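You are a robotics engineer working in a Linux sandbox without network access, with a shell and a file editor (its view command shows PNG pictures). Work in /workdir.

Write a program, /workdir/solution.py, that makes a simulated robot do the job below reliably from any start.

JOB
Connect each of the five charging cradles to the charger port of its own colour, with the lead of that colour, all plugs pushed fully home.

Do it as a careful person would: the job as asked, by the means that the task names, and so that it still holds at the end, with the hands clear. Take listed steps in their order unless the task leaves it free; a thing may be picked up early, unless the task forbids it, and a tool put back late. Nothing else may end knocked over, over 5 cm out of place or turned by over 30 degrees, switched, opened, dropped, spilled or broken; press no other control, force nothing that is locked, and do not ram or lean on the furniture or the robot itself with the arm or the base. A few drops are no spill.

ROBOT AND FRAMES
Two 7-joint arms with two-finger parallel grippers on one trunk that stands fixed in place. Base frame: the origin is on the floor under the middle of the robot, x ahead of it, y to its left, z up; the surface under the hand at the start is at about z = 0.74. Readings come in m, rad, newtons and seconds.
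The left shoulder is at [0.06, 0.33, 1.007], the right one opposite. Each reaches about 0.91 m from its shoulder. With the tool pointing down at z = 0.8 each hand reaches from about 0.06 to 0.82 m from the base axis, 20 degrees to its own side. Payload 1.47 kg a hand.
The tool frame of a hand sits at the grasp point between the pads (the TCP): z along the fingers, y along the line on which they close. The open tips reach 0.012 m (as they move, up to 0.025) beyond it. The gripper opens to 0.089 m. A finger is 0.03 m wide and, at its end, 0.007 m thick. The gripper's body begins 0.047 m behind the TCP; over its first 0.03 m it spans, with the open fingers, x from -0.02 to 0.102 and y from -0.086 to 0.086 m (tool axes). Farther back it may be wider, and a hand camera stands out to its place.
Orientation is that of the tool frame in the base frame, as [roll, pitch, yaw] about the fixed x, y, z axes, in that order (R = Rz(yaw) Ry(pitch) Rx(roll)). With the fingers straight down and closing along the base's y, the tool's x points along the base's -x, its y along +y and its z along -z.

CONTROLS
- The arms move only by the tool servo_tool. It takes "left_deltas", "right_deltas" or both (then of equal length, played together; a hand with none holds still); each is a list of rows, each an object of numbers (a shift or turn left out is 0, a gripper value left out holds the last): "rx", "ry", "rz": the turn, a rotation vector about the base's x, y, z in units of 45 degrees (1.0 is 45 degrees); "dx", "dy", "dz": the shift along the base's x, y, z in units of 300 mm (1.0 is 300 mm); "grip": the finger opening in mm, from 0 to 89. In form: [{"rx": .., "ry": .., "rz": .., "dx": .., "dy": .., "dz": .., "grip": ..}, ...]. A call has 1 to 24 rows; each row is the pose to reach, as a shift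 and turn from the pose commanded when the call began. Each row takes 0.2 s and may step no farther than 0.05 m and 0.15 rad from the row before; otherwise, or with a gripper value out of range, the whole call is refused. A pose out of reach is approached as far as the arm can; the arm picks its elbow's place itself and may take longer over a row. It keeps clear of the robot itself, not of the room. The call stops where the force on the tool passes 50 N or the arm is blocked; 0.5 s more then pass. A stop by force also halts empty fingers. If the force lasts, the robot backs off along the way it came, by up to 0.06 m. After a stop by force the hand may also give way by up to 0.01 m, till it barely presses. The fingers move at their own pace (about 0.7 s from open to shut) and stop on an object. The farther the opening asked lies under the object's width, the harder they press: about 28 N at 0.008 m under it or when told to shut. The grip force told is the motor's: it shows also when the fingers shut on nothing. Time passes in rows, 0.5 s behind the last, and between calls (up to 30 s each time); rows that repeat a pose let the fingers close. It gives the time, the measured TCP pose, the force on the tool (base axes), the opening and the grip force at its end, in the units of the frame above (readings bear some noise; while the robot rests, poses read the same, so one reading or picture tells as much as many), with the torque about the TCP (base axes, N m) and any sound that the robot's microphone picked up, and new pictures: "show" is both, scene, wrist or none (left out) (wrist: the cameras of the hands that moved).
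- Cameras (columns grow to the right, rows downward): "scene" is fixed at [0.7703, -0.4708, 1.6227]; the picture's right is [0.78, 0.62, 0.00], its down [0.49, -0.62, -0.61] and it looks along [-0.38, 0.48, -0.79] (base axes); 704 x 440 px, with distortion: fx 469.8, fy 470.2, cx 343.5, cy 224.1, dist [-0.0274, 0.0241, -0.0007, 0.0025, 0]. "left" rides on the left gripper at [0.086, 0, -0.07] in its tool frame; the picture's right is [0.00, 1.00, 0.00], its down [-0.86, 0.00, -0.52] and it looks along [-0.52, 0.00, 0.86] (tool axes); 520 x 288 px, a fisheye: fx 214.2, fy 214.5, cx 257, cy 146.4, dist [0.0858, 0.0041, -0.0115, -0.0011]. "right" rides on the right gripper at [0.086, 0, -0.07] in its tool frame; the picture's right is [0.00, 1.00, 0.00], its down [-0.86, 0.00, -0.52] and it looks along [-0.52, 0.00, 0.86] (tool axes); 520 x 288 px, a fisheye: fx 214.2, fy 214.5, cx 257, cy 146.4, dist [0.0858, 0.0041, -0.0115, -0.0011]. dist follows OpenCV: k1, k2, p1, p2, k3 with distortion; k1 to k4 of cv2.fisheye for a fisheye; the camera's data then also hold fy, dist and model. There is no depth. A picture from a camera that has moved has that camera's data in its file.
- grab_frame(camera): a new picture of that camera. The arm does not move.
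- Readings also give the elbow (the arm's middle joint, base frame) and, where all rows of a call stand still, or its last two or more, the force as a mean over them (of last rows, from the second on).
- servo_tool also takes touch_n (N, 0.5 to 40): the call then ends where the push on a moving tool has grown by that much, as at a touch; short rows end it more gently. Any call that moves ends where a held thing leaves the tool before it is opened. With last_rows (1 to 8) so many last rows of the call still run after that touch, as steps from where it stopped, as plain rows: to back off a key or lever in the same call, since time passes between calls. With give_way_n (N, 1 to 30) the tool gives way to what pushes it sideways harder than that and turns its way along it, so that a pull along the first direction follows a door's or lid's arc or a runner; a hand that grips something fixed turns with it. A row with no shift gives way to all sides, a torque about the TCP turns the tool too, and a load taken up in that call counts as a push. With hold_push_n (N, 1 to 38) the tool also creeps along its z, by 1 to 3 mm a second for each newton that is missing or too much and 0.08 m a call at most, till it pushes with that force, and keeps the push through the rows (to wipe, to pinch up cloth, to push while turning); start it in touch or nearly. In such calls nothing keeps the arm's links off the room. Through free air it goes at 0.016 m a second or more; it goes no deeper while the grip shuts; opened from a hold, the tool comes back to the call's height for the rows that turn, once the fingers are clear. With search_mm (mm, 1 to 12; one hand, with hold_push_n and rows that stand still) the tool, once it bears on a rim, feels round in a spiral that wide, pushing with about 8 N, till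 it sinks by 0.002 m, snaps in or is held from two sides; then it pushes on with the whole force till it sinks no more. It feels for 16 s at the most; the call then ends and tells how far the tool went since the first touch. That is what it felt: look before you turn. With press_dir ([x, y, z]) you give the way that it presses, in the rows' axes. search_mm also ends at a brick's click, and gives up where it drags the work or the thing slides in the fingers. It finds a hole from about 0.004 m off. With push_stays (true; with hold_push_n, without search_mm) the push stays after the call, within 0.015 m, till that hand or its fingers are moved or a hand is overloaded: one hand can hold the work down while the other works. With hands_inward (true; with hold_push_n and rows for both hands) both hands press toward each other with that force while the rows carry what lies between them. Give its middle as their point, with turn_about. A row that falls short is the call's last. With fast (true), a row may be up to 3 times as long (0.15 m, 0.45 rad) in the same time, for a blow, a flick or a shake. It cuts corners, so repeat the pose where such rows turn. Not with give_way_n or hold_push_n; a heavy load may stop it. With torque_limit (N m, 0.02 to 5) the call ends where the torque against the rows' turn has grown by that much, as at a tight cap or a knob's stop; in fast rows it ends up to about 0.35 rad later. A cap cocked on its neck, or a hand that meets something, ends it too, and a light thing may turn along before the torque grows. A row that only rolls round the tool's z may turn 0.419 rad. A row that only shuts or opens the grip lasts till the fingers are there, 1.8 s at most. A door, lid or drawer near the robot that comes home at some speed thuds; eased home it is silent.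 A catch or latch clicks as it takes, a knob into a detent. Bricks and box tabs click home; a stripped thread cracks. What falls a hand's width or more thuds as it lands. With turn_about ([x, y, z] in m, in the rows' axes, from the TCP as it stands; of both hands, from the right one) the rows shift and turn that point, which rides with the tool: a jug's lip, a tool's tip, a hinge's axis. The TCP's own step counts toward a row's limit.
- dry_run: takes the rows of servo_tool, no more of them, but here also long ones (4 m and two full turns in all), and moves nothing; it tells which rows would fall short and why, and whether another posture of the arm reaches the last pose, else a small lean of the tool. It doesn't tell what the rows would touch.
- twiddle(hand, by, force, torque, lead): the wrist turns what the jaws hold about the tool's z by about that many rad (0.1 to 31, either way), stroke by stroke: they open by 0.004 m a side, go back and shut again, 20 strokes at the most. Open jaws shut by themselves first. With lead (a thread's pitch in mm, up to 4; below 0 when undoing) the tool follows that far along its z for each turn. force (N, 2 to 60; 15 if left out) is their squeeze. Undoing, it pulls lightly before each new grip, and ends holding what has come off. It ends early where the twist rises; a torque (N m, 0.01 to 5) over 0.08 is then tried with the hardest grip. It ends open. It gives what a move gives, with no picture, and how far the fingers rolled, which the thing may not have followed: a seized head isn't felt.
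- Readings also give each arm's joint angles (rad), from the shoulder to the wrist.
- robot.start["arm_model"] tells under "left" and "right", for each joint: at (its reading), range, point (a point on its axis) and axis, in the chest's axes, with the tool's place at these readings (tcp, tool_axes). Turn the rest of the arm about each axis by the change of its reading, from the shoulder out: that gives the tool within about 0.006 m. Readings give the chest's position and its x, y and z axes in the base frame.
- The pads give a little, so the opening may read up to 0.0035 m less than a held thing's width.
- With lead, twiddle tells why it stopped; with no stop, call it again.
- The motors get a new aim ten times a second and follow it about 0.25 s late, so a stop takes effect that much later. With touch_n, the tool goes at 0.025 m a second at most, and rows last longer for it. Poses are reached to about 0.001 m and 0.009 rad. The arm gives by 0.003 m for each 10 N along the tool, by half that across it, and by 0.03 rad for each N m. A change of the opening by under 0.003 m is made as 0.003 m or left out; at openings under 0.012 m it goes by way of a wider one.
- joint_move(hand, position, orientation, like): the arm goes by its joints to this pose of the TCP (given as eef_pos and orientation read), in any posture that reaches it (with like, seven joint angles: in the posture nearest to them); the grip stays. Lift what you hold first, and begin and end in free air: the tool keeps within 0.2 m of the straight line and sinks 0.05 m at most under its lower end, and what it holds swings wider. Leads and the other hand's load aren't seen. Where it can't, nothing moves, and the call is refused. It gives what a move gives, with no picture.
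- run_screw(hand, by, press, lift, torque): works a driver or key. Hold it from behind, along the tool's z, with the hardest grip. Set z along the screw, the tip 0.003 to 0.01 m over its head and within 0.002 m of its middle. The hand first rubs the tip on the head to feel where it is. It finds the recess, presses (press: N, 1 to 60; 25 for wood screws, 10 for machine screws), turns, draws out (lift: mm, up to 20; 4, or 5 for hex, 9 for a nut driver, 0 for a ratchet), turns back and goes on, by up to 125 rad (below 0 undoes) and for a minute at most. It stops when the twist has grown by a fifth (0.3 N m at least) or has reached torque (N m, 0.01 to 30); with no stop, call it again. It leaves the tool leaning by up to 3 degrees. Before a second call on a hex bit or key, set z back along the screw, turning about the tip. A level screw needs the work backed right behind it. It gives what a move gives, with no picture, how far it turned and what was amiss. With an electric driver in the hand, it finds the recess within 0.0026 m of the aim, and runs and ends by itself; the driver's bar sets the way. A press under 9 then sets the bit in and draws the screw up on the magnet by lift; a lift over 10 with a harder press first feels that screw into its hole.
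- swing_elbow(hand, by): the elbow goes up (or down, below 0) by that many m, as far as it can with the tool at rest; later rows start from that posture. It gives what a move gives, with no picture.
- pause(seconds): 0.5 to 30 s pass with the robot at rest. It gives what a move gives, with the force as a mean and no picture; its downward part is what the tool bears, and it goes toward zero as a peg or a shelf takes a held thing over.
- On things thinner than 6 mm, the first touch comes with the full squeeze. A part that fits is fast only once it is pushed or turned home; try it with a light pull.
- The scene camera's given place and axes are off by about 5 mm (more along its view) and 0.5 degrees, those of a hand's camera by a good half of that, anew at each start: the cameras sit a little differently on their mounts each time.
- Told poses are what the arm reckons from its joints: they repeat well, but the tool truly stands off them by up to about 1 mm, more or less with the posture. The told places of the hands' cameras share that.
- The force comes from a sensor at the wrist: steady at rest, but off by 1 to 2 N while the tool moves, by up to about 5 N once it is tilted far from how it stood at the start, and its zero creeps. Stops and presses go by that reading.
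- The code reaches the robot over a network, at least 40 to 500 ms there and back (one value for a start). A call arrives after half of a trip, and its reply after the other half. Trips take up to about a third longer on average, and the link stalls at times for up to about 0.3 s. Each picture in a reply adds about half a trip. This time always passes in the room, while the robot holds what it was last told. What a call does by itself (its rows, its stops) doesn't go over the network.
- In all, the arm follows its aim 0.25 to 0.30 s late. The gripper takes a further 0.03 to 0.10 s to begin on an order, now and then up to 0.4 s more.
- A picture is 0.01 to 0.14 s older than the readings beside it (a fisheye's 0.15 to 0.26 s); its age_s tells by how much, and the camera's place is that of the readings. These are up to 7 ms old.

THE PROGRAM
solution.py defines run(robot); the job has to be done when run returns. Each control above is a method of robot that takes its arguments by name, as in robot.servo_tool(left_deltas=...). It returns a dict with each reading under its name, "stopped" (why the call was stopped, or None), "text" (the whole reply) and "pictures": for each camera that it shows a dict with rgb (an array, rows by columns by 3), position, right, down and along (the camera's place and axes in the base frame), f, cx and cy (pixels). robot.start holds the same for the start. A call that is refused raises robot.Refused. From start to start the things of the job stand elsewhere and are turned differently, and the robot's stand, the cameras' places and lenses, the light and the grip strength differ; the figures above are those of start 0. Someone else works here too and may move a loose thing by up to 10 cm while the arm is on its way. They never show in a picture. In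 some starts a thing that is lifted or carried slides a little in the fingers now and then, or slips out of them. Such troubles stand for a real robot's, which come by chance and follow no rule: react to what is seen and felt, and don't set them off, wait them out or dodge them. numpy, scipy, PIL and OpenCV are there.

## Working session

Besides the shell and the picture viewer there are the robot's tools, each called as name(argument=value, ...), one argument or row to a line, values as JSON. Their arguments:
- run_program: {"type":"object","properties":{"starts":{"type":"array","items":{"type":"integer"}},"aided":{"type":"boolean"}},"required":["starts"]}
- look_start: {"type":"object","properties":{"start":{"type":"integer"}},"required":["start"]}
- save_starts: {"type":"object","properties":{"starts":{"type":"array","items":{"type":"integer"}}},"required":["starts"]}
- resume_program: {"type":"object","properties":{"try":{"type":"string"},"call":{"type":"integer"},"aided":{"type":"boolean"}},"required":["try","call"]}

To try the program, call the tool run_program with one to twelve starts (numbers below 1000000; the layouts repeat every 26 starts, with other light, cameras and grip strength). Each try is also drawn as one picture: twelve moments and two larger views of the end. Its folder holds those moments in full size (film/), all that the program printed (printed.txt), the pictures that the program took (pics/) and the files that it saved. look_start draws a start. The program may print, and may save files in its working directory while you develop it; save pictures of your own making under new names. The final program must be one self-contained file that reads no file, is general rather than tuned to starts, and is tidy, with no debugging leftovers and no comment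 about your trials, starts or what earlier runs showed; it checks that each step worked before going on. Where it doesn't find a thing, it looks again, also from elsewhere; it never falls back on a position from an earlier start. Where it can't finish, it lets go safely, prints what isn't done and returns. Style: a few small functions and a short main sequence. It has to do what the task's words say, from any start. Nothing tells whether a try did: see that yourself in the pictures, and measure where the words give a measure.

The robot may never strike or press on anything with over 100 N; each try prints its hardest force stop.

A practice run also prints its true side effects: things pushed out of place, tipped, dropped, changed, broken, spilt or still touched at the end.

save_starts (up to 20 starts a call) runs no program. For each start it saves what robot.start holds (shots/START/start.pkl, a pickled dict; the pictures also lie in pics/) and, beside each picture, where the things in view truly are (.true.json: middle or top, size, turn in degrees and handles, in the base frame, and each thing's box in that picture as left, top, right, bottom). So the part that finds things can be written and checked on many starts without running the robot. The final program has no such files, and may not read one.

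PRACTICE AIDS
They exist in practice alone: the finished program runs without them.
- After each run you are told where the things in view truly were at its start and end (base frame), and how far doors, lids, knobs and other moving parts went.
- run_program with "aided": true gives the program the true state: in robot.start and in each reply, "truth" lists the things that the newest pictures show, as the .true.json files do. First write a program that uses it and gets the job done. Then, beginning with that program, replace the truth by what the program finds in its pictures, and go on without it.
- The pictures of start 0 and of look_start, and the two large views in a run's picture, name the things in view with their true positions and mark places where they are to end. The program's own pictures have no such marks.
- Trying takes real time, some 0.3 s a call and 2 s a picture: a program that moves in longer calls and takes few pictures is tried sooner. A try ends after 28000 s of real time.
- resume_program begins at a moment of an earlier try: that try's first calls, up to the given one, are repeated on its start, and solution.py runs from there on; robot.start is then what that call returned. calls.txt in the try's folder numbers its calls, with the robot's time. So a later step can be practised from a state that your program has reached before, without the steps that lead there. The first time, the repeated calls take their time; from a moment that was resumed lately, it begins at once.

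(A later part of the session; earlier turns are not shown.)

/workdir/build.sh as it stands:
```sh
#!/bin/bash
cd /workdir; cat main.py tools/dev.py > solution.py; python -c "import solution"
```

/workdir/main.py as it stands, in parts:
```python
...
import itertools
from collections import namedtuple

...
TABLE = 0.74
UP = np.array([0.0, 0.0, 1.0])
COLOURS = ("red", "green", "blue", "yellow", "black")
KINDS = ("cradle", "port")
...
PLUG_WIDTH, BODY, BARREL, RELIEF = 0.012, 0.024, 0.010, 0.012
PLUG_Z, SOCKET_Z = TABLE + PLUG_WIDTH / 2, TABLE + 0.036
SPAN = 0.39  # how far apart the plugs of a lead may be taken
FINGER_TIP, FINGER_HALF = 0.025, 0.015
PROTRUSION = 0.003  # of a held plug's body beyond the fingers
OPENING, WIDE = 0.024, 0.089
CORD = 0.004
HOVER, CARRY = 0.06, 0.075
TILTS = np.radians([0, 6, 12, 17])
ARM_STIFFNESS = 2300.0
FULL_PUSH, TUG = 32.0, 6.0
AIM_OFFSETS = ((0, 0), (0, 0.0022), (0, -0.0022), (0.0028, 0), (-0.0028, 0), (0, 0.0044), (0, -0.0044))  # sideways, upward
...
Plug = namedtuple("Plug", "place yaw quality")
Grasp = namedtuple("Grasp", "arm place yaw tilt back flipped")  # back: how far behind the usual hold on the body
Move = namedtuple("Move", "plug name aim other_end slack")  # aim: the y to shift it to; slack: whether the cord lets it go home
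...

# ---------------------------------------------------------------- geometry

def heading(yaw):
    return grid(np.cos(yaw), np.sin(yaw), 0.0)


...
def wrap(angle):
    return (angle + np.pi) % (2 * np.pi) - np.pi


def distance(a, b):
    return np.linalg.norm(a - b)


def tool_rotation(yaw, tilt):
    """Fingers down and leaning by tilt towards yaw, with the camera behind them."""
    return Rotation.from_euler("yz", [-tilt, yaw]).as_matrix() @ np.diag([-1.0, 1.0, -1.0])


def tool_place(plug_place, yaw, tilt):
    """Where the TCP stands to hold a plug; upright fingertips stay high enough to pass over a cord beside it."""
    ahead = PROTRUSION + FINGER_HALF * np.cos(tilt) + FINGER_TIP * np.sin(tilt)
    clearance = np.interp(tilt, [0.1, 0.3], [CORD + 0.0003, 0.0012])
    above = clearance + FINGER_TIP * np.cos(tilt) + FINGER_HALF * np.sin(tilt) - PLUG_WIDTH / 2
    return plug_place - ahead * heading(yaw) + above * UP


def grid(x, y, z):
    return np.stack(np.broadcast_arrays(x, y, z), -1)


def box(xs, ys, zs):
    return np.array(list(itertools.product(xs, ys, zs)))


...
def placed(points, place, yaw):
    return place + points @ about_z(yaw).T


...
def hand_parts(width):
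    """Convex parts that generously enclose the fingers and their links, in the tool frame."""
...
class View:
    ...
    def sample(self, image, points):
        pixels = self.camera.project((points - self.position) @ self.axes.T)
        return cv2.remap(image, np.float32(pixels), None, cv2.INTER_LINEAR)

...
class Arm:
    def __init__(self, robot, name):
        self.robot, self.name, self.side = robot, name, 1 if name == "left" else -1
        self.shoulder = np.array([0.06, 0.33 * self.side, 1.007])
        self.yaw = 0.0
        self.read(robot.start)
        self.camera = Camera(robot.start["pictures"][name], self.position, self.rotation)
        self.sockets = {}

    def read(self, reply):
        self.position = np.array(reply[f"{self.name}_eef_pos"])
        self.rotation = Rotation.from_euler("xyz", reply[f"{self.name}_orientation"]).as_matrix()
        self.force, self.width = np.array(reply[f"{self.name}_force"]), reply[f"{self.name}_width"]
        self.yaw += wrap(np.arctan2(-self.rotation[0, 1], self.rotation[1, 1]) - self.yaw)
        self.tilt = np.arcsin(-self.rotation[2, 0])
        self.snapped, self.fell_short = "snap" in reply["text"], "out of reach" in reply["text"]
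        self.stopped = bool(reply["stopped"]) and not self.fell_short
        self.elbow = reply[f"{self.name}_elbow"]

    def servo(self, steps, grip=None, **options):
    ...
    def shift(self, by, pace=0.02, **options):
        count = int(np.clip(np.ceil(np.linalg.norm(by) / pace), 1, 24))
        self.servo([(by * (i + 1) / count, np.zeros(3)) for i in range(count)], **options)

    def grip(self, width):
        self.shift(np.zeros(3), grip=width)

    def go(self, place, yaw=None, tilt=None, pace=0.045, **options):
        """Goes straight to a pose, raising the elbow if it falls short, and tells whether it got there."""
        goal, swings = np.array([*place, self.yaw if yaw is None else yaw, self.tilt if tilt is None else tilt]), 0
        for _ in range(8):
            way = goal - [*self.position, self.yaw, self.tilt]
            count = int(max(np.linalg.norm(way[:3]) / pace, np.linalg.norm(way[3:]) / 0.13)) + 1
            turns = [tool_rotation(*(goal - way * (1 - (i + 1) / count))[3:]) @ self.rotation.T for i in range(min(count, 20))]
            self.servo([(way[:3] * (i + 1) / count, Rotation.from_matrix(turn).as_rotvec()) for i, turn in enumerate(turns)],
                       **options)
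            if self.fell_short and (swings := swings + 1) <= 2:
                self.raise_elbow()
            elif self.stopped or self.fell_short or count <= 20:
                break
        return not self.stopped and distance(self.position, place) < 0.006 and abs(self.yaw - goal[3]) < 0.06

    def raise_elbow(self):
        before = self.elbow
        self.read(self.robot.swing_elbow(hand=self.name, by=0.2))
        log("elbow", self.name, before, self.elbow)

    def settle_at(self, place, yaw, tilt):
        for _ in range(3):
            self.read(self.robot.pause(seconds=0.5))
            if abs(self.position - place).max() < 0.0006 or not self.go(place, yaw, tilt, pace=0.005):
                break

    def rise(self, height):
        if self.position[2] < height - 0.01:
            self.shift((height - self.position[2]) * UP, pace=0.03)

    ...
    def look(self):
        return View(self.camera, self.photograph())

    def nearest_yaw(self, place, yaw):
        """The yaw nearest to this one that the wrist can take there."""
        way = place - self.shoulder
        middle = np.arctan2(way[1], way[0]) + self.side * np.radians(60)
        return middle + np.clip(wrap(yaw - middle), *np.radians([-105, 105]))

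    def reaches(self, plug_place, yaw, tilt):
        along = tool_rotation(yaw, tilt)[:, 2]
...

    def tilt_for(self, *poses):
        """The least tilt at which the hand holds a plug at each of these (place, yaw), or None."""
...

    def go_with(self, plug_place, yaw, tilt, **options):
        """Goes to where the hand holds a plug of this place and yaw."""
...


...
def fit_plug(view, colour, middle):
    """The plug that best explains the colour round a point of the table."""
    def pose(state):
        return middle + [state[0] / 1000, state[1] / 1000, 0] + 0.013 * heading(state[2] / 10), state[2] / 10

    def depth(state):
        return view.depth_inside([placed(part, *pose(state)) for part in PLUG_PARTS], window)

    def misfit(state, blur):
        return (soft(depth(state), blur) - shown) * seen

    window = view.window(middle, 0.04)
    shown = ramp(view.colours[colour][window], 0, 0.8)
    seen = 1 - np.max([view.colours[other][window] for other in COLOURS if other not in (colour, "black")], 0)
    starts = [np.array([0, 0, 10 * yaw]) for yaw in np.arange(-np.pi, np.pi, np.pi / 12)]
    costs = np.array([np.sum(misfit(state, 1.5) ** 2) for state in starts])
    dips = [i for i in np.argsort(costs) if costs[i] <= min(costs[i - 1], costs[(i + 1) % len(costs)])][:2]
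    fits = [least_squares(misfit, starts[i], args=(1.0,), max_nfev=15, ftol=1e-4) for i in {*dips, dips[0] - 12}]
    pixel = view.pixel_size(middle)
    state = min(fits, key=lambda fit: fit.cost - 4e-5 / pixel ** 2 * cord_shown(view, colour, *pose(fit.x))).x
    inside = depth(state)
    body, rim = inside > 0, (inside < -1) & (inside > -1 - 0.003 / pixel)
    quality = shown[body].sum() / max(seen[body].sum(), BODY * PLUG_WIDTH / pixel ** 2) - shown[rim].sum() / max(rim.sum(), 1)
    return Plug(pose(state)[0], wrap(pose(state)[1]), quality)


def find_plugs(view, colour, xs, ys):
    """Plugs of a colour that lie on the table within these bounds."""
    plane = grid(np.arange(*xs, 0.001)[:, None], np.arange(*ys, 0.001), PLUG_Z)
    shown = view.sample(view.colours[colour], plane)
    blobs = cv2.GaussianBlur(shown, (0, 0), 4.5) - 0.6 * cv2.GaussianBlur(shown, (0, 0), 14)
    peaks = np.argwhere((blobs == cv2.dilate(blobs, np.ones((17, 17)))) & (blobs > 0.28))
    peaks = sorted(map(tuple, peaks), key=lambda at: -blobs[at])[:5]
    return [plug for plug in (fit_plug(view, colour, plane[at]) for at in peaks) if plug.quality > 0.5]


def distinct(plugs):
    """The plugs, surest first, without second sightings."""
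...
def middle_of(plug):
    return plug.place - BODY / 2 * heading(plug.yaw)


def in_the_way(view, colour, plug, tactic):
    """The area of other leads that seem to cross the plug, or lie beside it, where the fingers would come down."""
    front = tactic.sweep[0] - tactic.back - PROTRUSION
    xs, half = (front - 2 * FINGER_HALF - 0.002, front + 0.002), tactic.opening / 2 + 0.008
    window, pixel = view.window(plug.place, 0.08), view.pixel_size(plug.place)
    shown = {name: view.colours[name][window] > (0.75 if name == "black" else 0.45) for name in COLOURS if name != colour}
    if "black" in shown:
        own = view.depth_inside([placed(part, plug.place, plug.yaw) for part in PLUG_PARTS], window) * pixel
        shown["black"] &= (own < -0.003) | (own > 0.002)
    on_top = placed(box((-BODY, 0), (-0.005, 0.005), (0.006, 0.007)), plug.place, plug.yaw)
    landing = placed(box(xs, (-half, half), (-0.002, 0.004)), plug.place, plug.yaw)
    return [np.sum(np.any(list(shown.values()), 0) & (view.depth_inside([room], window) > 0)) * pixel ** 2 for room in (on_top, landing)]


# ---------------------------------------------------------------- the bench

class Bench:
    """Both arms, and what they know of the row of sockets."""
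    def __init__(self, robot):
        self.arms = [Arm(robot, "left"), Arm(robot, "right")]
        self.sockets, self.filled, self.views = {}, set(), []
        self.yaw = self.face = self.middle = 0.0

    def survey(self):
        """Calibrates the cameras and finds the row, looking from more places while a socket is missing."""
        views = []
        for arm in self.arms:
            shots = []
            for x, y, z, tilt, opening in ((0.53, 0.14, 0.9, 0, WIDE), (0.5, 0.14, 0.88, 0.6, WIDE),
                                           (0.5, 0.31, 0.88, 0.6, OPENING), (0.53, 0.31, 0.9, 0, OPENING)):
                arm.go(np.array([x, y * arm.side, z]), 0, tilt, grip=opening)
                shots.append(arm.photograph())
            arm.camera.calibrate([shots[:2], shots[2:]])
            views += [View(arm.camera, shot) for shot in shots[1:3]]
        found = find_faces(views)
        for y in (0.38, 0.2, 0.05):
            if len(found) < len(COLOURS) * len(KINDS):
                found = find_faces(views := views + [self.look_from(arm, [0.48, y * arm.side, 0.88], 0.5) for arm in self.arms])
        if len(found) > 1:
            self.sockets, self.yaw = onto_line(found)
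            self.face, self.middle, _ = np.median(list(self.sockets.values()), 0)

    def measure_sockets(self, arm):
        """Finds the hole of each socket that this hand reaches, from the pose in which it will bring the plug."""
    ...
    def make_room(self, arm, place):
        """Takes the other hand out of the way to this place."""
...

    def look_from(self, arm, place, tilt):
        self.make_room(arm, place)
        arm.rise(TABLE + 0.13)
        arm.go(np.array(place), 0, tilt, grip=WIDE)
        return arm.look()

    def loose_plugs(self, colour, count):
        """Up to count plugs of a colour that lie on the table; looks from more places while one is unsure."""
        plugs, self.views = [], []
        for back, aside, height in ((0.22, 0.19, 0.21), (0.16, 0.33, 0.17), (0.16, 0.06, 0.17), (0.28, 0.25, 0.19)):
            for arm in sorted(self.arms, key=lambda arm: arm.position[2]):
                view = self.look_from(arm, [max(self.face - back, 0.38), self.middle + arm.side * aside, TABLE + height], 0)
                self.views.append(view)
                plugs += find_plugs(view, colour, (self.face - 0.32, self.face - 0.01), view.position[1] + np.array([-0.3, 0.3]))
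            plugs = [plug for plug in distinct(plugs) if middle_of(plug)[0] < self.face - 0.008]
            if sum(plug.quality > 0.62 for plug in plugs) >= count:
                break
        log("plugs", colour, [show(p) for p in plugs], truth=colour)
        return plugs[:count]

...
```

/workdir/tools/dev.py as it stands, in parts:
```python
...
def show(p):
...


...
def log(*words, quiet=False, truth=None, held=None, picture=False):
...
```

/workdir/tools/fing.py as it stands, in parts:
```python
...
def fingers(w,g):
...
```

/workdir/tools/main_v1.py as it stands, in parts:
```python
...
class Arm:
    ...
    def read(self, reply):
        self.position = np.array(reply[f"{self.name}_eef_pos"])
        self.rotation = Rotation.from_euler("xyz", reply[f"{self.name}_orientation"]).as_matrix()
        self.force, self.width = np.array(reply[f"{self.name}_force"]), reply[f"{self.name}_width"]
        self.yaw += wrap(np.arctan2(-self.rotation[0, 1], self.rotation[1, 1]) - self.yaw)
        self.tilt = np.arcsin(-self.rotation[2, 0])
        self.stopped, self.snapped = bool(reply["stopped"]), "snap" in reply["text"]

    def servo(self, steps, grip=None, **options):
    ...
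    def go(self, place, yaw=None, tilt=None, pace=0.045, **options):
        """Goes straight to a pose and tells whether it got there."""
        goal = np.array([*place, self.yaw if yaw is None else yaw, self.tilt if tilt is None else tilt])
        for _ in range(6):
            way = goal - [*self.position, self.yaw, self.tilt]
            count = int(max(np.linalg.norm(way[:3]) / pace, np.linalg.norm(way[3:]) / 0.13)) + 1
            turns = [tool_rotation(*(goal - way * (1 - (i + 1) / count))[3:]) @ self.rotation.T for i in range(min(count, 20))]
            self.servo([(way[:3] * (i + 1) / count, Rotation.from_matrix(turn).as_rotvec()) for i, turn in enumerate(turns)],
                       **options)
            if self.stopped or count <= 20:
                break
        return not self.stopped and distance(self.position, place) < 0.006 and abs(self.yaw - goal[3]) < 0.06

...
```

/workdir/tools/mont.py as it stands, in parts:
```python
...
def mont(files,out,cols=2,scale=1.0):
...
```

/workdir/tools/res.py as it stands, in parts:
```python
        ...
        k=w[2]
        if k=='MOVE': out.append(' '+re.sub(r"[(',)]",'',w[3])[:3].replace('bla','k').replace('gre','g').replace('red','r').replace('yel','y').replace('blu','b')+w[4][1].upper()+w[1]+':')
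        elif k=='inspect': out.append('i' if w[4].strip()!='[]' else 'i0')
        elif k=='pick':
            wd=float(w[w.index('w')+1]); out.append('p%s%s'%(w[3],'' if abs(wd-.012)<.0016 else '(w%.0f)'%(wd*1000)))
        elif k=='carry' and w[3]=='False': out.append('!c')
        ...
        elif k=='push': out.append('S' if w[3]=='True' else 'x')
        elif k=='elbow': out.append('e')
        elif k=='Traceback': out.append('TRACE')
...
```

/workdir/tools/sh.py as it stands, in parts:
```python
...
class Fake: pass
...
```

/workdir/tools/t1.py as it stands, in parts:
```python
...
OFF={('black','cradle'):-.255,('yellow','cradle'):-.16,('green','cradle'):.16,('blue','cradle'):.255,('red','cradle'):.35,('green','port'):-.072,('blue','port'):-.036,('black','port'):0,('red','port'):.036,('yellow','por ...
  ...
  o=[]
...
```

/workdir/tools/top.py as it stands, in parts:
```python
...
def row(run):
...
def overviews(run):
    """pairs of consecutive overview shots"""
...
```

View /workdir/v/a.png

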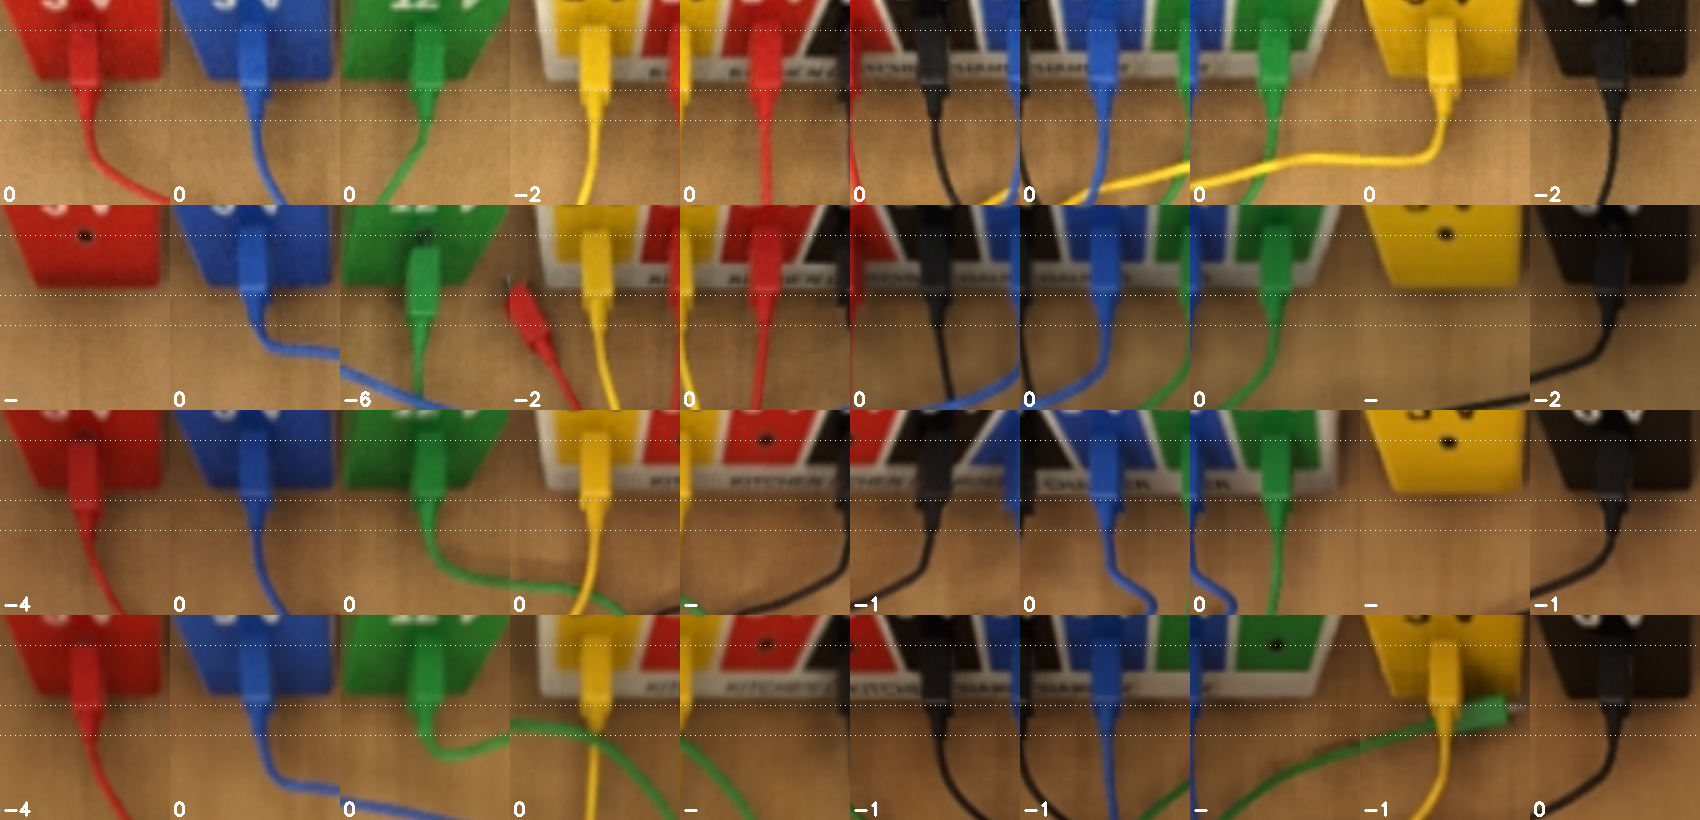

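```bash
cd /workdir && python - <<'E'
s=open('main.py').read()
def rep(a,b,cnt=1):
    global s
    assert s.count(a)>=1,a
    s=s.replace(a,b,cnt)
rep("from collections import namedtuple","from collections import Counter, namedtuple")
rep("PROTRUSION = 0.003 ","PROTRUSION = 0.005 ")
rep("FULL_PUSH, TUG = 32.0, 6.0","FULL_PUSH, FIRM_PUSH, TUG = 32.0, 20.0, 4.0\nELBOW_OUT = [-1.5, 0.6, 1.9, 2.0, -0.55, 1.3, -2.45]  # a posture from which no joint winds up over the table")
i=s.index('Grasp = namedtuple'); j=s.index('\n\n# ---------------------------------------------------------------- geometry')
s=s[:i]+'''Grasp = namedtuple("Grasp", "arm place yaw tilt flipped")
Move = namedtuple("Move", "colour plug socket homeward stop room_for", defaults=(None,))
'''+s[j:]
rep('''        self.elbow = reply[f"{self.name}_elbow"]
''','''        self.joints = reply[f"{self.name}_joint angles"]
        self.heard_pop |= "pop" in reply["text"]
''')
rep('''        self.yaw = 0.0
        self.read(robot.start)''','''        self.yaw, self.heard_pop = 0.0, False
        self.read(robot.start)''')
rep('''        """Goes straight to a pose, raising the elbow if it falls short, and tells whether it got there."""
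        goal, swings = np.array([*place, self.yaw if yaw is None else yaw, self.tilt if tilt is None else tilt]), 0
        for _ in range(8):
''','''        """Goes straight to a pose and tells whether it got there."""
        goal = np.array([*place, self.yaw if yaw is None else yaw, self.tilt if tilt is None else tilt])
        for _ in range(6):
''')
rep('''            if self.fell_short and (swings := swings + 1) <= 2:
                self.raise_elbow()
            elif self.stopped or self.fell_short or count <= 20:
''','''            if self.stopped or count <= 20:
''')
rep('''        self.snapped, self.fell_short = "snap" in reply["text"], "out of reach" in reply["text"]
        self.stopped = bool(reply["stopped"]) and not self.fell_short
''','''        self.stopped, self.snapped = bool(reply["stopped"]), "snap" in reply["text"]
''')
i=s.index('    def raise_elbow'); j=s.index('    def settle_at')
s=s[:i]+'''    def unwind(self):
        """Takes the arm, high over the table, into the posture with its elbow out if it has left that."""
        if self.joints[1] < 0:
            before = self.joints
            self.rise(TABLE + 0.28)
            self.read(self.robot.joint_move(hand=self.name, position=self.position.tolist(), like=ELBOW_OUT,
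                                            orientation=Rotation.from_matrix(self.rotation).as_euler("xyz").tolist()))
            log("unwind", self.name, before, self.joints)

'''+s[j:]
rep('''np.radians(60)
        return middle + np.clip(wrap(yaw - middle), *np.radians([-105, 105]))''','''np.radians(70)
        return middle + np.clip(wrap(yaw - middle), *np.radians([-105, 105]))''')
rep("for yaw in np.arange(-np.pi, np.pi, np.pi / 12)]","for yaw in np.pi + np.arange(24) * np.pi / 12]")
rep('''        for arm in self.arms:
            shots = []
''','''        for arm in self.arms:
            arm.unwind()
            shots = []
''')
rep('''        self.sockets, self.filled, self.views = {}, set(), []
''','''        self.sockets, self.filled, self.plugs, self.views = {}, set(), {}, []
        self.setbacks, self.misses, self.pulls = Counter(), Counter(), Counter()
''')
rep('''        arm.go(np.array(place), 0, tilt, grip=WIDE)
        return arm.look()
''','''        arm.go(np.array(place), 0, tilt, grip=WIDE)
        view = arm.look()
        arm.unwind()
        return view
''')
i=s.index('def in_the_way'); j=s.index('# ---------------------------------------------------------------- the bench')
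s=s[:i]+'''def trace_lead(view, colour, plug):
    """Yields (distance, point, yaw) along the lead from the face of its plug, as far as its cord shows."""
    point, yaw = plug.place, plug.yaw
    bends, steps = np.linspace(-0.6, 0.6, 25), np.arange(0.003, 0.018, 0.002)[:, None, None]
    for back in np.arange(0.002, 0.13, 0.002):
        if back > BODY + RELIEF:
            shown = view.sample(view.colours[colour], point - 0.002 * UP - steps * heading(yaw + bends)).mean(0) - 0.1 * abs(bends)
            if shown.max() < 0.15:
                return
            yaw += 0.5 * bends[shown.argmax()]
        point = point - 0.002 * heading(yaw)
        yield back, point, yaw


def crossing(view, colour, plug):
    """How far behind its face another cord last lies over the plug or the start of its cord; 0 if none does."""
    others = np.max([view.colours[other] for other in COLOURS if other != colour], 0)
    crossed = [back for back, point, _ in trace_lead(view, colour, plug)
               if back < 0.065 and view.sample(others, (point + np.interp(back, [BODY, 0.04], [0.005, -0.003]) * UP)[None, None]) > 0.4]
    return max(crossed, default=0)


'''+s[j:]
i=s.index('    def loose_plugs'); 
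s=s[:i]+'''    def empty_sockets(self, colour):
        return [name for name in self.sockets if name[0] == colour and name not in self.filled]

    def ends(self, colour):
        """The places of a lead's plugs, loose or plugged in."""
        return [plug.place for plug in self.plugs[colour]] + [self.sockets[name] for name in self.filled if name[0] == colour]

    def in_row(self, points, margin):
        """Whether points lie within this margin of the room that the cradles, the charger and the appliances take."""
        ys, depth = [point[1] for point in self.sockets.values()], (points - [self.face, self.middle, 0]) @ heading(self.yaw)
        return ((depth > -margin) & (points[..., 1] > min(ys) - 0.035 - margin) & (points[..., 1] < max(ys) + 0.035 + margin)
                & (points[..., 2] < TABLE + np.where(depth > 0.06, 0.2, 0.08)))

    def under_loop(self, colour, points):
        """Whether points lie on the V-shaped ground that this lead's cord will take once both its ends are in."""
        ys = [point[1] for name, point in self.sockets.items() if name[0] == colour]
        if len(ys) < 2:
            return np.zeros(points.shape[:-1], bool)
        half = np.ptp(ys) / 2
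        apex = BODY + RELIEF + np.sqrt(max((SPAN / 2) ** 2 - half ** 2, 0))
        return self.face - points[..., 0] < np.interp(abs(points[..., 1] - np.mean(ys)), [0, half, half + 0.025],
                                                      [apex + 0.025, 0.085, 0.04], right=-1)

    def find_loose_plugs(self):
        """Finds the plugs that lie on the table; looks from more places while one is unsure."""
        wanted = {colour: len(self.empty_sockets(colour)) for colour in COLOURS}
        found, self.views = {colour: [] for colour in COLOURS}, []
        for back, aside, height in ((0.19, 0.19, 0.23), (0.13, 0.35, 0.17), (0.13, 0.06, 0.17), (0.24, 0.25, 0.19)):
            for arm in sorted(self.arms, key=lambda arm: arm.position[2]):
                view = self.look_from(arm, [max(self.face - back, 0.4), self.middle + arm.side * aside, TABLE + height], 0)
                self.views.append(view)
                for colour in filter(wanted.get, COLOURS):
                    found[colour] = distinct(found[colour] + find_plugs(view, colour, self.open_table(view.position, 0.4)))
            if all(sum(plug.quality > 0.62 for plug in found[colour]) >= wanted[colour] for colour in COLOURS):
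                break
        self.plugs = {colour: found[colour][:wanted[colour]] for colour in COLOURS}
        for colour in filter(wanted.get, COLOURS):
            log("plugs", colour, [show(p) for p in found[colour]], truth=colour)
        log("joints", *[np.round(arm.joints, 1) for arm in self.arms], quiet=True)

    def open_table(self, centre, reach):
        """A millimetre grid over the table round this point, and where on it a plug can lie."""
        xs = np.arange(max(centre[0] - reach, self.face - 0.34), min(centre[0] + reach, self.face + 0.07), 0.001)
        plane = grid(xs[:, None], centre[1] + np.arange(-reach, reach, 0.001), PLUG_Z)
        return plane, ~self.in_row(plane, 0.008)

    def clear_of_row(self, grasp):
        outline = np.vstack([*hand_parts(OPENING)[:-1], box((-0.02, 0.11), (-0.086, 0.086), (-0.047,))])
        points = tool_place(grasp.place, grasp.yaw, grasp.tilt) + outline @ tool_rotation(grasp.yaw, grasp.tilt).T
        return not self.in_row(points, 0.002).any()

    def direct_grasp(self, plug, socket):
        """The best grasp in which one hand can take the plug to the socket, or None."""
        grasps = []
        for arm in self.arms:
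            yaw = arm.nearest_yaw(plug.place, plug.yaw)
            if socket in arm.sockets and abs(wrap(yaw - plug.yaw)) < 0.05:
                tilt = arm.tilt_for((plug.place, yaw), (arm.sockets[socket], self.yaw))
                grasps += [] if tilt is None else [Grasp(arm, plug.place, yaw, tilt, False)]
        return min(filter(self.clear_of_row, grasps), default=None,
                   key=lambda grasp: grasp.tilt + 0.1 * distance(grasp.arm.shoulder, grasp.arm.sockets[socket]))

    def shifting_grasp(self, point, yaw, stop):
        """The best grasp of a lead at this point that serves to lay it down near the stop, or None."""
        options = []
        for arm, flipped in itertools.product(self.arms, (False, True)):
            hand_yaw = arm.nearest_yaw(point, yaw + np.pi * flipped)
            askew, place = abs(wrap(hand_yaw - yaw - np.pi * flipped)), point + BODY / 2 * heading(hand_yaw)
            tilt = arm.tilt_for((place, hand_yaw))
            if askew < 0.2 and tilt is not None and self.clear_of_row(grasp := Grasp(arm, place, hand_yaw, tilt, flipped)):
                options.append((flipped + askew + tilt - 0.5 * arm.side * (stop[1] + point[1]), grasp))
        return min(options, key=lambda option: option[0], default=(0, None))[1]

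    def bare_spot(self, grasp, move):
        """The grasp's (place, yaw) that lays its plug on bare table near the move's stop, outside the loops, or None."""
        xs, ys = self.face + np.arange(-0.32, 0, 0.002), self.middle + np.arange(-0.5, 0.5, 0.002)
        plane = grid(xs[:, None], ys, PLUG_Z)
        taken, seen = np.any([[view.sample(image, plane) * (abs(ys - view.position[1]) < 0.33) > level
                               for image, level in ((np.max(list(view.colours.values()), 0), 0.3), (view.clear, 0.99))]
                              for view in self.views], 0)
        loops = [self.under_loop(colour, plane + [0.03, 0, 0]) for colour in COLOURS
                 if colour == move.room_for or not self.empty_sockets(colour)]
        other_end = max(self.ends(move.colour), key=lambda end: distance(end, move.plug.place))
        costs = (2 * cv2.GaussianBlur(np.float32(taken | ~seen), (0, 0), 8) + np.linalg.norm(plane - move.stop, axis=2)
                 + cv2.blur(np.float32(np.any(loops or [0 * seen], 0)), (9, 9))
                 + 2 * np.maximum(np.linalg.norm(plane - other_end, axis=2) - (SPAN - 0.04), 0))
        spots, costs = plane[28:-35:3, ::3].reshape(-1, 3), costs[28:-35:3, ::3].ravel()
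        bend = move.plug.place - SPAN / 2 * heading(move.plug.yaw)
        for spot in spots[np.argsort(costs)]:
            yaw = np.clip(np.arctan2(spot[1] - bend[1], 0.2), -0.7, 0.7)
            hand_yaw = grasp.arm.nearest_yaw(spot, yaw + np.pi * grasp.flipped)
            place, yaw = spot + BODY / 2 * heading(hand_yaw), hand_yaw - np.pi * grasp.flipped
            if grasp.arm.reaches(place, hand_yaw, grasp.tilt) and (
                    move.room_for or all(self.direct_grasp(Plug(spot + [0.025, y, 0], yaw, 1), move.socket) for y in (-0.02, 0.02))):
                return place, hand_yaw
        return None


# ---------------------------------------------------------------- choosing a move

def in_the_way(bench, colour):
    """The loose plugs of other leads, each with its colour, that this lead's cord would come to lie over."""
    return [(other, plug) for other, plugs in bench.plugs.items() for plug in plugs if other != colour
            and bench.under_loop(colour, np.array([plug.place + BARREL * heading(plug.yaw), middle_of(plug)])).any()]


def haul(bench, colour):
    """How far, and which way, a lead has to travel along the row."""
    return (np.mean([point[1] for name, point in bench.sockets.items() if name[0] == colour])
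            - np.mean([end[1] for end in bench.ends(colour)]))


def effort(bench, colour):
    """Low for a lead that is begun or has little in its way, high for one that has to cross the others."""
    far = abs(haul(bench, colour))
    return len(in_the_way(bench, colour)) + 2 * len(bench.empty_sockets(colour)) + 6 * (far > 0.18) + far + bench.setbacks[colour]


def lead_move(bench, colour):
    """The next move of a lead.  It keeps its U without a twist: the plug on the side it travels to goes first."""
    way = np.sign(haul(bench, colour)) or 1
    plugs = sorted(bench.plugs[colour], key=lambda plug: way * plug.place[1])
    names = sorted(bench.empty_sockets(colour), key=lambda name: way * bench.sockets[name][1])
    if len(plugs) == 1:
        name = min(names, key=lambda name: distance(bench.sockets[name], plugs[0].place))
        return Move(colour, plugs[0], name, True, bench.sockets[name] - [0.2, 0, 0])
    near, far = (bench.sockets[name] for name in names)
    slack = distance(far, plugs[0].place) < SPAN
    if not slack and way * (plugs[1].place[1] - near[1]) > -0.05:
        return Move(colour, plugs[0], names[0], True, near - [0.2, 0.1 * way, 0])
    return Move(colour, plugs[1], names[1], slack, near - [0.22, -0.04 * way, 0])


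def next_move(bench):
    """Goes on with the easiest lead, but first takes plugs out of its way; None if no plug is left to move."""
    bench.find_loose_plugs()
    colours = [colour for colour in COLOURS if bench.plugs[colour] and bench.setbacks[colour] < 10]
    if not colours:
        return None
    colour = min(colours, key=lambda colour: effort(bench, colour))
    log("effort", {c: round(effort(bench, c), 1) for c in colours}, quiet=True)
    for other, plug in sorted(in_the_way(bench, colour), key=lambda item: item[1].place[0]):
        if bench.setbacks[other] < 4:
            return Move(other, plug, None, False, middle_of(plug), colour)
    return lead_move(bench, colour)


# ---------------------------------------------------------------- handling a plug

def hover(bench, grasp, opening=OPENING):
    bench.make_room(grasp.arm, grasp.place)
    grasp.arm.rise(TABLE + 0.11)
    return grasp.arm.go_with(np.array([*grasp.place[:2], PLUG_Z + HOVER]), grasp.yaw, grasp.tilt, grip=opening)


def grasp_for(bench, move):
    """The best grasp of the plug's body, or None, and whether it goes straight home."""
    direct = bench.direct_grasp(move.plug, move.socket) if move.homeward else None
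    return direct or bench.shifting_grasp(middle_of(move.plug), move.plug.yaw, move.stop), direct is not None


def inspect(bench, move):
    """Looks at the plug from just above it, following it if it lies elsewhere; gives the view and the move, or None."""
    for _ in range(3):
        guess = move.plug
        grasp = grasp_for(bench, move)[0] or bench.shifting_grasp(middle_of(guess) - [0.04, 0, 0], 0, move.stop)
        if grasp is None:
            return None
        hover(bench, grasp)
        view = grasp.arm.look()
        found = find_plugs(view, move.colour, bench.open_table(middle_of(guess), 0.04))
        log("inspect", grasp.arm.name, [show(p) for p in found], truth=move.colour)
        if not found:
            return None
        move = move._replace(plug=min(found, key=lambda plug: distance(middle_of(plug), middle_of(guess))))
        if distance(move.plug.place, guess.place) < 0.008 and abs(wrap(move.plug.yaw - guess.yaw)) < 0.25:
            return view, move
    return None


def holds_plug(arm):
    return abs(arm.width - PLUG_WIDTH) < 0.0016


def let_go(arm):
    arm.grip(OPENING)
    arm.shift(HOVER * UP, touch_n=TUG)


def pinch(bench, grasp, opening=OPENING):
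    """Brings the fingers down and closes them, unless they meet something; gives how far above their aim they stand."""
    arm, goal = grasp.arm, tool_place(grasp.place, grasp.yaw, grasp.tilt)
    if hover(bench, grasp, opening) and arm.go(goal + 0.012 * UP, grasp.yaw, grasp.tilt, touch_n=4):
        arm.settle_at(goal + 0.012 * UP, grasp.yaw, grasp.tilt)
        arm.shift((goal[2] - arm.position[2]) * UP, pace=0.003, touch_n=4)
        if arm.stopped:
            arm.shift(0.001 * UP)
        if arm.position[2] - goal[2] < CORD:
            arm.grip(0)
    log("pick", 0, arm.name, "tilt", np.degrees(grasp.tilt).round(), "yaw", np.degrees(grasp.yaw).round(), "flip", grasp.flipped,
        "off", (1000 * (arm.position - goal)).round(1), "w", arm.width, "F", arm.force, held=grasp)
    return arm.position[2] - goal[2]


def pull_clear(bench, view, move, crossed):
    """Draws a plug out backwards from under a cord or away from the row, by its lead behind what is in the way."""
    least = max(crossed + 0.02, 0.034) + 0.015 * (bench.pulls[move.colour] % 3)
    grasps = (bench.shifting_grasp(point, yaw, point) for back, point, yaw in trace_lead(view, move.colour, move.plug) if back >= least)
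    grasp = next(filter(None, grasps), None)
    if grasp is not None:
        arm, low = grasp.arm, (fingertip_clearance(grasp.tilt) - 0.0007) * UP
        pinch(bench, grasp._replace(place=grasp.place - low), OPENING - 0.004)
        if 0.001 < arm.width < PLUG_WIDTH:
            place = grasp.place + (crossed + 0.04) * heading(grasp.yaw) * (1 if grasp.flipped else -1)
            place[0] = np.clip(place[0] - 0.01, bench.face - 0.3, bench.face - 0.07)
            arm.go_with(place, grasp.yaw, grasp.tilt, touch_n=TUG)
        log("pull", crossed, arm.position, "w", arm.width, "F", arm.force, held=grasp)
        let_go(arm)


def carry(bench, grasp, place, yaw):
    """Takes the held plug over the leads to above this pose; stops where a cord tugs or it leaves the fingers."""
    arm = grasp.arm
    bench.make_room(arm, place)
    goal = tool_place(np.array([*place[:2], PLUG_Z + CARRY]), yaw, grasp.tilt)
    lifted = np.array([min(arm.position[0], bench.face - 0.06), arm.position[1], goal[2]])
    arrived = holds_plug(arm) and arm.go(lifted, touch_n=TUG) and holds_plug(arm) and arm.go(goal, yaw, grasp.tilt, touch_n=TUG)
    log("carry", arrived, arm.position, "w", arm.width, "F", arm.force, held=grasp)
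    return arrived and holds_plug(arm)


def lay_down(arm):
    """Lowers the held plug till it lies on the table, and lets go."""
    if holds_plug(arm):
        arm.shift((tool_place((PLUG_Z + 0.0005) * UP, arm.yaw, arm.tilt)[2] - arm.position[2]) * UP, pace=0.005, touch_n=3)
    log("lay", arm.position, "w", arm.width, "F", arm.force)
    let_go(arm)


def shift_plug(bench, grasp, move):
    """Lays the held plug on a bare place, or else back where it was; tells which."""
    pose = bench.bare_spot(grasp, move)
    log("spot", pose)
    arrived = pose is not None and carry(bench, grasp, *pose)
    if not arrived:
        carry(bench, grasp, grasp.place, grasp.yaw)
    lay_down(grasp.arm)
    return arrived


def push(arm, ahead, least):
    """Pushes the plug on till it snaps home or stands firm against at least this force; gives whether it snapped, and its travel."""
    idle = arm.force
    arm.shift(0.022 * ahead, pace=0.0015, touch_n=2.5)
    start, snapped, load, advance = arm.position, arm.snapped, 0, np.inf
    steps = [(round((idle - arm.force) @ ahead, 1), arm.position.tolist())]
    for _ in range(14):
        if snapped or load > FULL_PUSH or (advance < 0.0006 and load > max(least, 7 + 3000 * distance(arm.position, start))):
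            break
        before = arm.position
        arm.shift(0.003 * ahead, pace=0.0015)
        snapped, load, advance = arm.snapped, (idle - arm.force) @ ahead, (arm.position - before) @ ahead
        steps.append((round(load, 1), round(1000 * advance, 1), snapped))
    if snapped:
        arm.shift(0.002 * ahead)
    travel = (arm.position - start) @ ahead
    log("press" if least else "push", snapped, round(1000 * travel, 1), steps, "F", arm.force - idle, "end", arm.position)
    arm.shift(-max((idle - arm.force) @ ahead - 3, 0) / ARM_STIFFNESS * ahead, pace=0.004)
    return snapped, travel


def insert(bench, grasp, socket, high):
    """Pushes the plug, held before its socket and this far down the fingers, home; tells whether it snapped in."""
    arm, yaw, tilt, ahead = grasp.arm, bench.yaw, grasp.tilt, heading(bench.yaw)
    before = arm.sockets[socket] - (BARREL + 0.007) * ahead + high * UP
    for aside, up in AIM_OFFSETS:
        aim = before + aside * heading(yaw + np.pi / 2) + up * UP
        if not (arm.go_with(aim, yaw, tilt, touch_n=TUG) and holds_plug(arm)):
            break
        arm.settle_at(tool_place(aim, yaw, tilt), yaw, tilt)
        log("aim", socket, aside, up, held=grasp, picture=True)
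        snapped, travel = push(arm, ahead, 0)
        if not snapped and travel > 0.005:
            arm.grip(OPENING - 0.004)
            arm.shift(-0.004 * ahead)
            arm.grip(0)
            snapped, _ = push(arm, ahead, 0)
        if snapped:
            let_go(arm)
            bench.filled.add(socket)
            return True
        arm.go_with(aim, yaw, tilt, pace=0.005)
    return False


def take(bench, grasp, direct, move):
    """Picks the plug up and takes it home, or to a better place; tells whether that worked."""
    arm = grasp.arm
    high = pinch(bench, grasp, OPENING - (0.006 if bench.misses[move.colour] % 2 else 0.002))
    if not holds_plug(arm):
        let_go(arm)
        return False
    if not direct:
        return shift_plug(bench, grasp, move)
    if not carry(bench, grasp, arm.sockets[move.socket] - 0.055 * heading(bench.yaw), bench.yaw):
        carry(bench, grasp, grasp.place, grasp.yaw)
        lay_down(arm)
        return False
    if insert(bench, grasp, move.socket, high):
        return True
    shift_plug(bench, grasp, move)
    return False


def make_move(bench, move):
    """Has a close look at the plug and moves it; draws it clear first if it is covered or has been missed."""
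    colour, seen = move.colour, inspect(bench, move)
    if seen is None:
        bench.setbacks[colour] += 1
        return
    view, move = seen
    (grasp, direct), crossed = grasp_for(bench, move), crossing(view, colour, move.plug)
    log("crossed", crossed, bench.pulls[colour], bench.misses[colour], quiet=True)
    if grasp is None or bench.pulls[colour] - bench.misses[colour] < (2 if crossed else -1):
        pull_clear(bench, view, move, crossed)
        bench.pulls[colour] += 1
        bench.setbacks[colour] += 0.5
    elif take(bench, grasp, direct, move):
        bench.pulls[colour] = bench.misses[colour] = 0
    else:
        bench.misses[colour] += 1
        bench.setbacks[colour] += 1


def check_sockets(bench):
    """Grips the plug in each socket and presses it fully home; notes which sockets hold one."""
    for socket in sorted(bench.sockets, key=lambda name: bench.sockets[name][1]):
        grasps = [Grasp(arm, arm.sockets[socket] - 0.001 * heading(bench.yaw), bench.yaw, arm.tilt_for((arm.sockets[socket], bench.yaw)), False)
                  for arm in bench.arms if socket in arm.sockets]
        grasp = min(grasps, key=lambda grasp: distance(grasp.arm.shoulder, grasp.place), default=None)
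        if grasp is not None:
            pinch(bench, grasp)
            if holds_plug(grasp.arm):
                push(grasp.arm, heading(bench.yaw), FIRM_PUSH)
                bench.filled.add(socket)
            elif grasp.arm.width < CORD:
                bench.filled.discard(socket)
            let_go(grasp.arm)
    for arm in bench.arms:
        arm.heard_pop = False
    log("CHECK", len(bench.filled))


def connect_all(bench):
    """Moves plugs till none is left loose, checking the sockets then and whenever a plug is heard to pop out."""
    idle = 0
    for _ in range(MOST_MOVES):
        move = next_move(bench) if len(bench.filled) < len(bench.sockets) else None
        if move:
            log("MOVE", move.colour, move.socket[1] if move.socket else "X", show(move.plug), move.stop.round(3), move.homeward, move.room_for)
            make_move(bench, move)
        if not move or any(arm.heard_pop for arm in bench.arms):
            check_sockets(bench)
            idle += not move
            if len(bench.filled) == len(bench.sockets) or idle == 3:
                return


def run(robot):
    bench = Bench(robot)
    bench.survey()
    for arm in bench.arms:
        bench.measure_sockets(arm)
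    connect_all(bench)
    for arm in bench.arms:
        bench.look_from(arm, [0.45, 0.25 * arm.side, 1.0], 0)
    for name in itertools.product(COLOURS, KINDS):
        if name not in bench.filled:
            print("not done: the %s %s is not plugged in" % name)
'''
rep('''def find_plugs(view, colour, xs, ys):
    """Plugs of a colour that lie on the table within these bounds."""
    plane = grid(np.arange(*xs, 0.001)[:, None], np.arange(*ys, 0.001), PLUG_Z)
    shown = view.sample(view.colours[colour], plane)
    blobs = cv2.GaussianBlur(shown, (0, 0), 4.5) - 0.6 * cv2.GaussianBlur(shown, (0, 0), 14)
    peaks = np.argwhere((blobs == cv2.dilate(blobs, np.ones((17, 17)))) & (blobs > 0.28))
''','''def find_plugs(view, colour, ground):
    """Plugs of a colour that lie on the open part of this ground."""
    plane, open_part = ground
    shown = view.sample(view.colours[colour], plane)
    blobs = cv2.GaussianBlur(shown, (0, 0), 4.5) - 0.6 * cv2.GaussianBlur(shown, (0, 0), 14)
    peaks = np.argwhere((blobs == cv2.dilate(blobs, np.ones((17, 17)))) & (blobs > 0.28) & open_part)
''')
rep('''def tool_place(plug_place, yaw, tilt):
    """Where the TCP stands to hold a plug; upright fingertips stay high enough to pass over a cord beside it."""
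    ahead = PROTRUSION + FINGER_HALF * np.cos(tilt) + FINGER_TIP * np.sin(tilt)
    clearance = np.interp(tilt, [0.1, 0.3], [CORD + 0.0003, 0.0012])
    above = clearance + FINGER''','''def fingertip_clearance(tilt):
    """How far the fingertips stay over the table round a plug; upright ones pass over a cord beside it."""
    return np.interp(tilt, [0.1, 0.3], [CORD + 0.0003, 0.0012])


def tool_place(plug_place, yaw, tilt):
    """Where the TCP stands to hold a plug."""
    ahead = PROTRUSION + FINGER_HALF * np.cos(tilt) + FINGER_TIP * np.sin(tilt)
    above = fingertip_clearance(tilt) + FINGER''')
rep("HOVER, CARRY = 0.06, 0.075","HOVER, CARRY = 0.06, 0.075\nMOST_MOVES = 50")
open('main.py','w').write(s)
r=open('tools/res.py').read()
r=r.replace('''re.sub(r"[(',)]",'',w[3])[:3]''','w[3][:3]').replace("w[4][1].upper()","w[4][0].upper()")
r=r.replace("elif k=='elbow': out.append('e')","elif k=='unwind': out.append('u')\n        elif k=='pull': out.append('PULL%.0f'%(1000*float(w[3])))\n        elif k=='press': out.append('%s%.0f'%('S' if w[3]=='True' else '',float(w[4])))\n        elif 'out of reach' in l: out.append('R')")
r=r.replace("out.append('p%s%s'%(w[3],''","out.append('p%s'%(''")
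open('tools/res.py','w').write(r)
E
./build.sh; cat > /tmp/b.py <<'E'
import sys; sys.path.insert(0,'/workdir/tools')
from top import *
from t1 import OFF
import time
m.show=lambda p:"(%.3f %.3f %.0fd q%.2f)" % (*p.place[:2], np.degrees(p.yaw), p.quality)
for s in (0,1,2,3,4,6,7,9):
    run=f'012_start{s}'; face,c=row(run)
    rb=Fake(); rb.start=pickle.load(open(f'runs/{run}/start.pkl','rb')); b=m.Bench(rb)
    b.sockets={k:np.array([face,c+o,.776]) for k,o in OFF.items()}; b.face,b.middle=face,c+.018
    for a in b.arms: a.sockets={k:p for k,p in b.sockets.items() if a.tilt_for((p,0)) is not None}
    V=[view(run,n) for n in overviews(run)[0]]; it=iter(V*4); b.look_from=lambda *a:next(it)
    t=time.time(); mv=m.next_move(b); t=time.time()-t
    print(s,'%.1fs'%t,len(b.views),{c_[:3]:(len(b.plugs[c_]),len(m.in_the_way(b,c_))) for c_ in m.COLOURS},mv.colour,m.show(mv.plug),mv.socket,mv.room_for,end=' ')
    g,d=m.grasp_for(b,mv); t=time.time(); print(d,b.bare_spot(g,mv),'%.1fs'%(time.time()-t))
    # crossings in inspect shots
    out=[]
    for l in open(f'runs/{run}/log.txt'):
        w=l.split()
        if len(w)>3 and w[2]=='MOVE': col=w[3].strip("(',")
        if len(w)>5 and w[2]=='inspect' and w[4]!='[]':
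            v=view(run,int(w[1][1:])); p=np.array([float(w[4][3:]),float(w[5]),.746]); F=m.find_plugs(v,col,b.open_table(p,0.04))
            if F:
                f=min(F,key=lambda f:m.distance(f.place,p)); x=m.crossing(v,col,f)
                if x: out.append('%s:%.0f'%(w[1][1:],1000*x))
    print('   crossed',' '.join(out))
E
python /tmp/b.py
```

```text
0 4.1s 2 {'red': (2, 1), 'gre': (2, 2), 'blu': (2, 5), 'yel': (2, 4), 'bla': (2, 0)} black (0.574 -0.027 -31d q0.87) ('black', 'cradle') None True (array([ 0.44726738, -0.0039287 ,  0.746     ]), -0.3512353814370046) 0.0s
   crossed 204:62
1 3.8s 2 {'red': (2, 2), 'gre': (2, 2), 'blu': (2, 5), 'yel': (2, 4), 'bla': (2, 2)} green (0.529 -0.007 20d q0.83) None black False (array([0.53331686, 0.05212882, 0.746     ]), 0.5360397322661157) 0.0s
   crossed 234:52
2 3.8s 2 {'red': (2, 1), 'gre': (2, 2), 'blu': (2, 4), 'yel': (2, 3), 'bla': (2, 1)} green (0.611 0.030 7d q0.84) None black False (array([0.58545152, 0.11931536, 0.746     ]), 0.4964195829648236) 0.0s
   crossed 920:22
3 3.2s 2 {'red': (2, 2), 'gre': (2, 2), 'blu': (2, 4), 'yel': (2, 2), 'bla': (2, 1)} green (0.564 0.036 7d q0.81) None black False (array([ 0.47060373, -0.02616145,  0.746     ]), -0.18110931589821455) 0.0s
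   crossed 878:44 904:52 933:50
4 12.7s 8 {'red': (2, 2), 'gre': (2, 2), 'blu': (1, 3), 'yel': (2, 4), 'bla': (2, 2)} green (0.521 -0.114 -36d q0.83) None black False (array([ 0.3837097 , -0.08653592,  0.746     ]), -0.38762819140137006) 0.1s
   crossed 173:8 242:44
6 11.1s 8 {'red': (2, 0), 'gre': (2, 1), 'blu': (1, 3), 'yel': (2, 3), 'bla': (2, 2)} red (0.559 0.259 -4d q0.90) ('red', 'cradle') None True (array([0.46413141, 0.15884767, 0.746     ]), -0.49992648248717797) 0.1s
   crossed 506:58 522:60 543:50
7 3.3s 2 {'red': (2, 0), 'gre': (2, 2), 'blu': (2, 2), 'yel': (2, 3), 'bla': (2, 3)} red (0.660 0.042 -10d q0.86) ('red', 'cradle') None True (array([ 0.54960825, -0.03500937,  0.746     ]), -0.48640097014601436) 0.0s
   crossed 159:42 179:42 230:50 325:26 343:26 369:58 462:48 714:40
9 15.7s 8 {'red': (2, 1), 'gre': (2, 2), 'blu': (2, 3), 'yel': (1, 2), 'bla': (2, 2)} yellow (0.673 0.429 9d q0.74) None red False (array([0.6108827, 0.5189166, 0.746    ]), 0.5251970943133275) 0.1s
   crossed 153:60 350:34
```

```bash
cd /workdir && cat > /tmp/c.py <<'E'
import sys; sys.path.insert(0,'/workdir/tools')
from top import *
o=[]
for s in (0,1,2,3,4,6,7,9):
    run=f'012_start{s}'
    for l in open(f'runs/{run}/log.txt'):
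        w=l.split()
        if len(w)>3 and w[2]=='MOVE': col=w[3].strip("(',")
        if len(w)>5 and w[2]=='inspect' and w[4]!='[]':
            v=view(run,int(w[1][1:])); p=np.array([float(w[4][3:]),float(w[5]),.746])
            G=m.grid(p[0]+np.arange(-.05,.04,.001)[:,None],p[1]+np.arange(-.04,.04,.001),.746)
            F=m.find_plugs(v,col,(G,G[...,0]>0))
            if not F: continue
            f=min(F,key=lambda f:m.distance(f.place,p))
            T=[(b,pt+np.interp(b,[m.BODY,0.04],[0.005,-0.003])*m.UP) for b,pt,_ in m.trace_lead(v,col,f) if b<0.065]
            P=np.array([t[1] for t in T])[None]; own=v.sample(v.colours[col],P)[0]
            oth=v.sample(np.max([v.colours[c] for c in m.COLOURS if c!=col],0),P)[0]
            o.append((s,w[1],col,own,oth,v,f))
import pickle
sel=[x for x in o if x[3][1:].min()<0.35 or x[4].max()>0.3]
print(len(o),len(sel))
ims=[]
for s,n,col,own,oth,v,f in sel[:40]:
    G=m.placed(m.grid(np.arange(0.02,-0.08,-0.0005)[:,None],np.arange(0.035,-0.035,-0.0005),0.004),f.place,f.yaw)
    i=np.ascontiguousarray(v.sample(v.rgb,G)[:,:,::-1].astype(np.uint8))
    for k,(a,b) in enumerate(zip(own,oth)):
        r=int((0.02+0.002*(k+1))/0.0005); i[r:r+3,:int(25*a)]=255; i[r:r+3,139-int(25*b):]=(255,0,255)
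    cv2.putText(i,f'{s}{n}',(3,14),0,0.5,(255,255,255),1); ims.append(i)
mont(ims,'v/a.png',10,1.2)
E
python /tmp/c.py
```

```text
161 36
```

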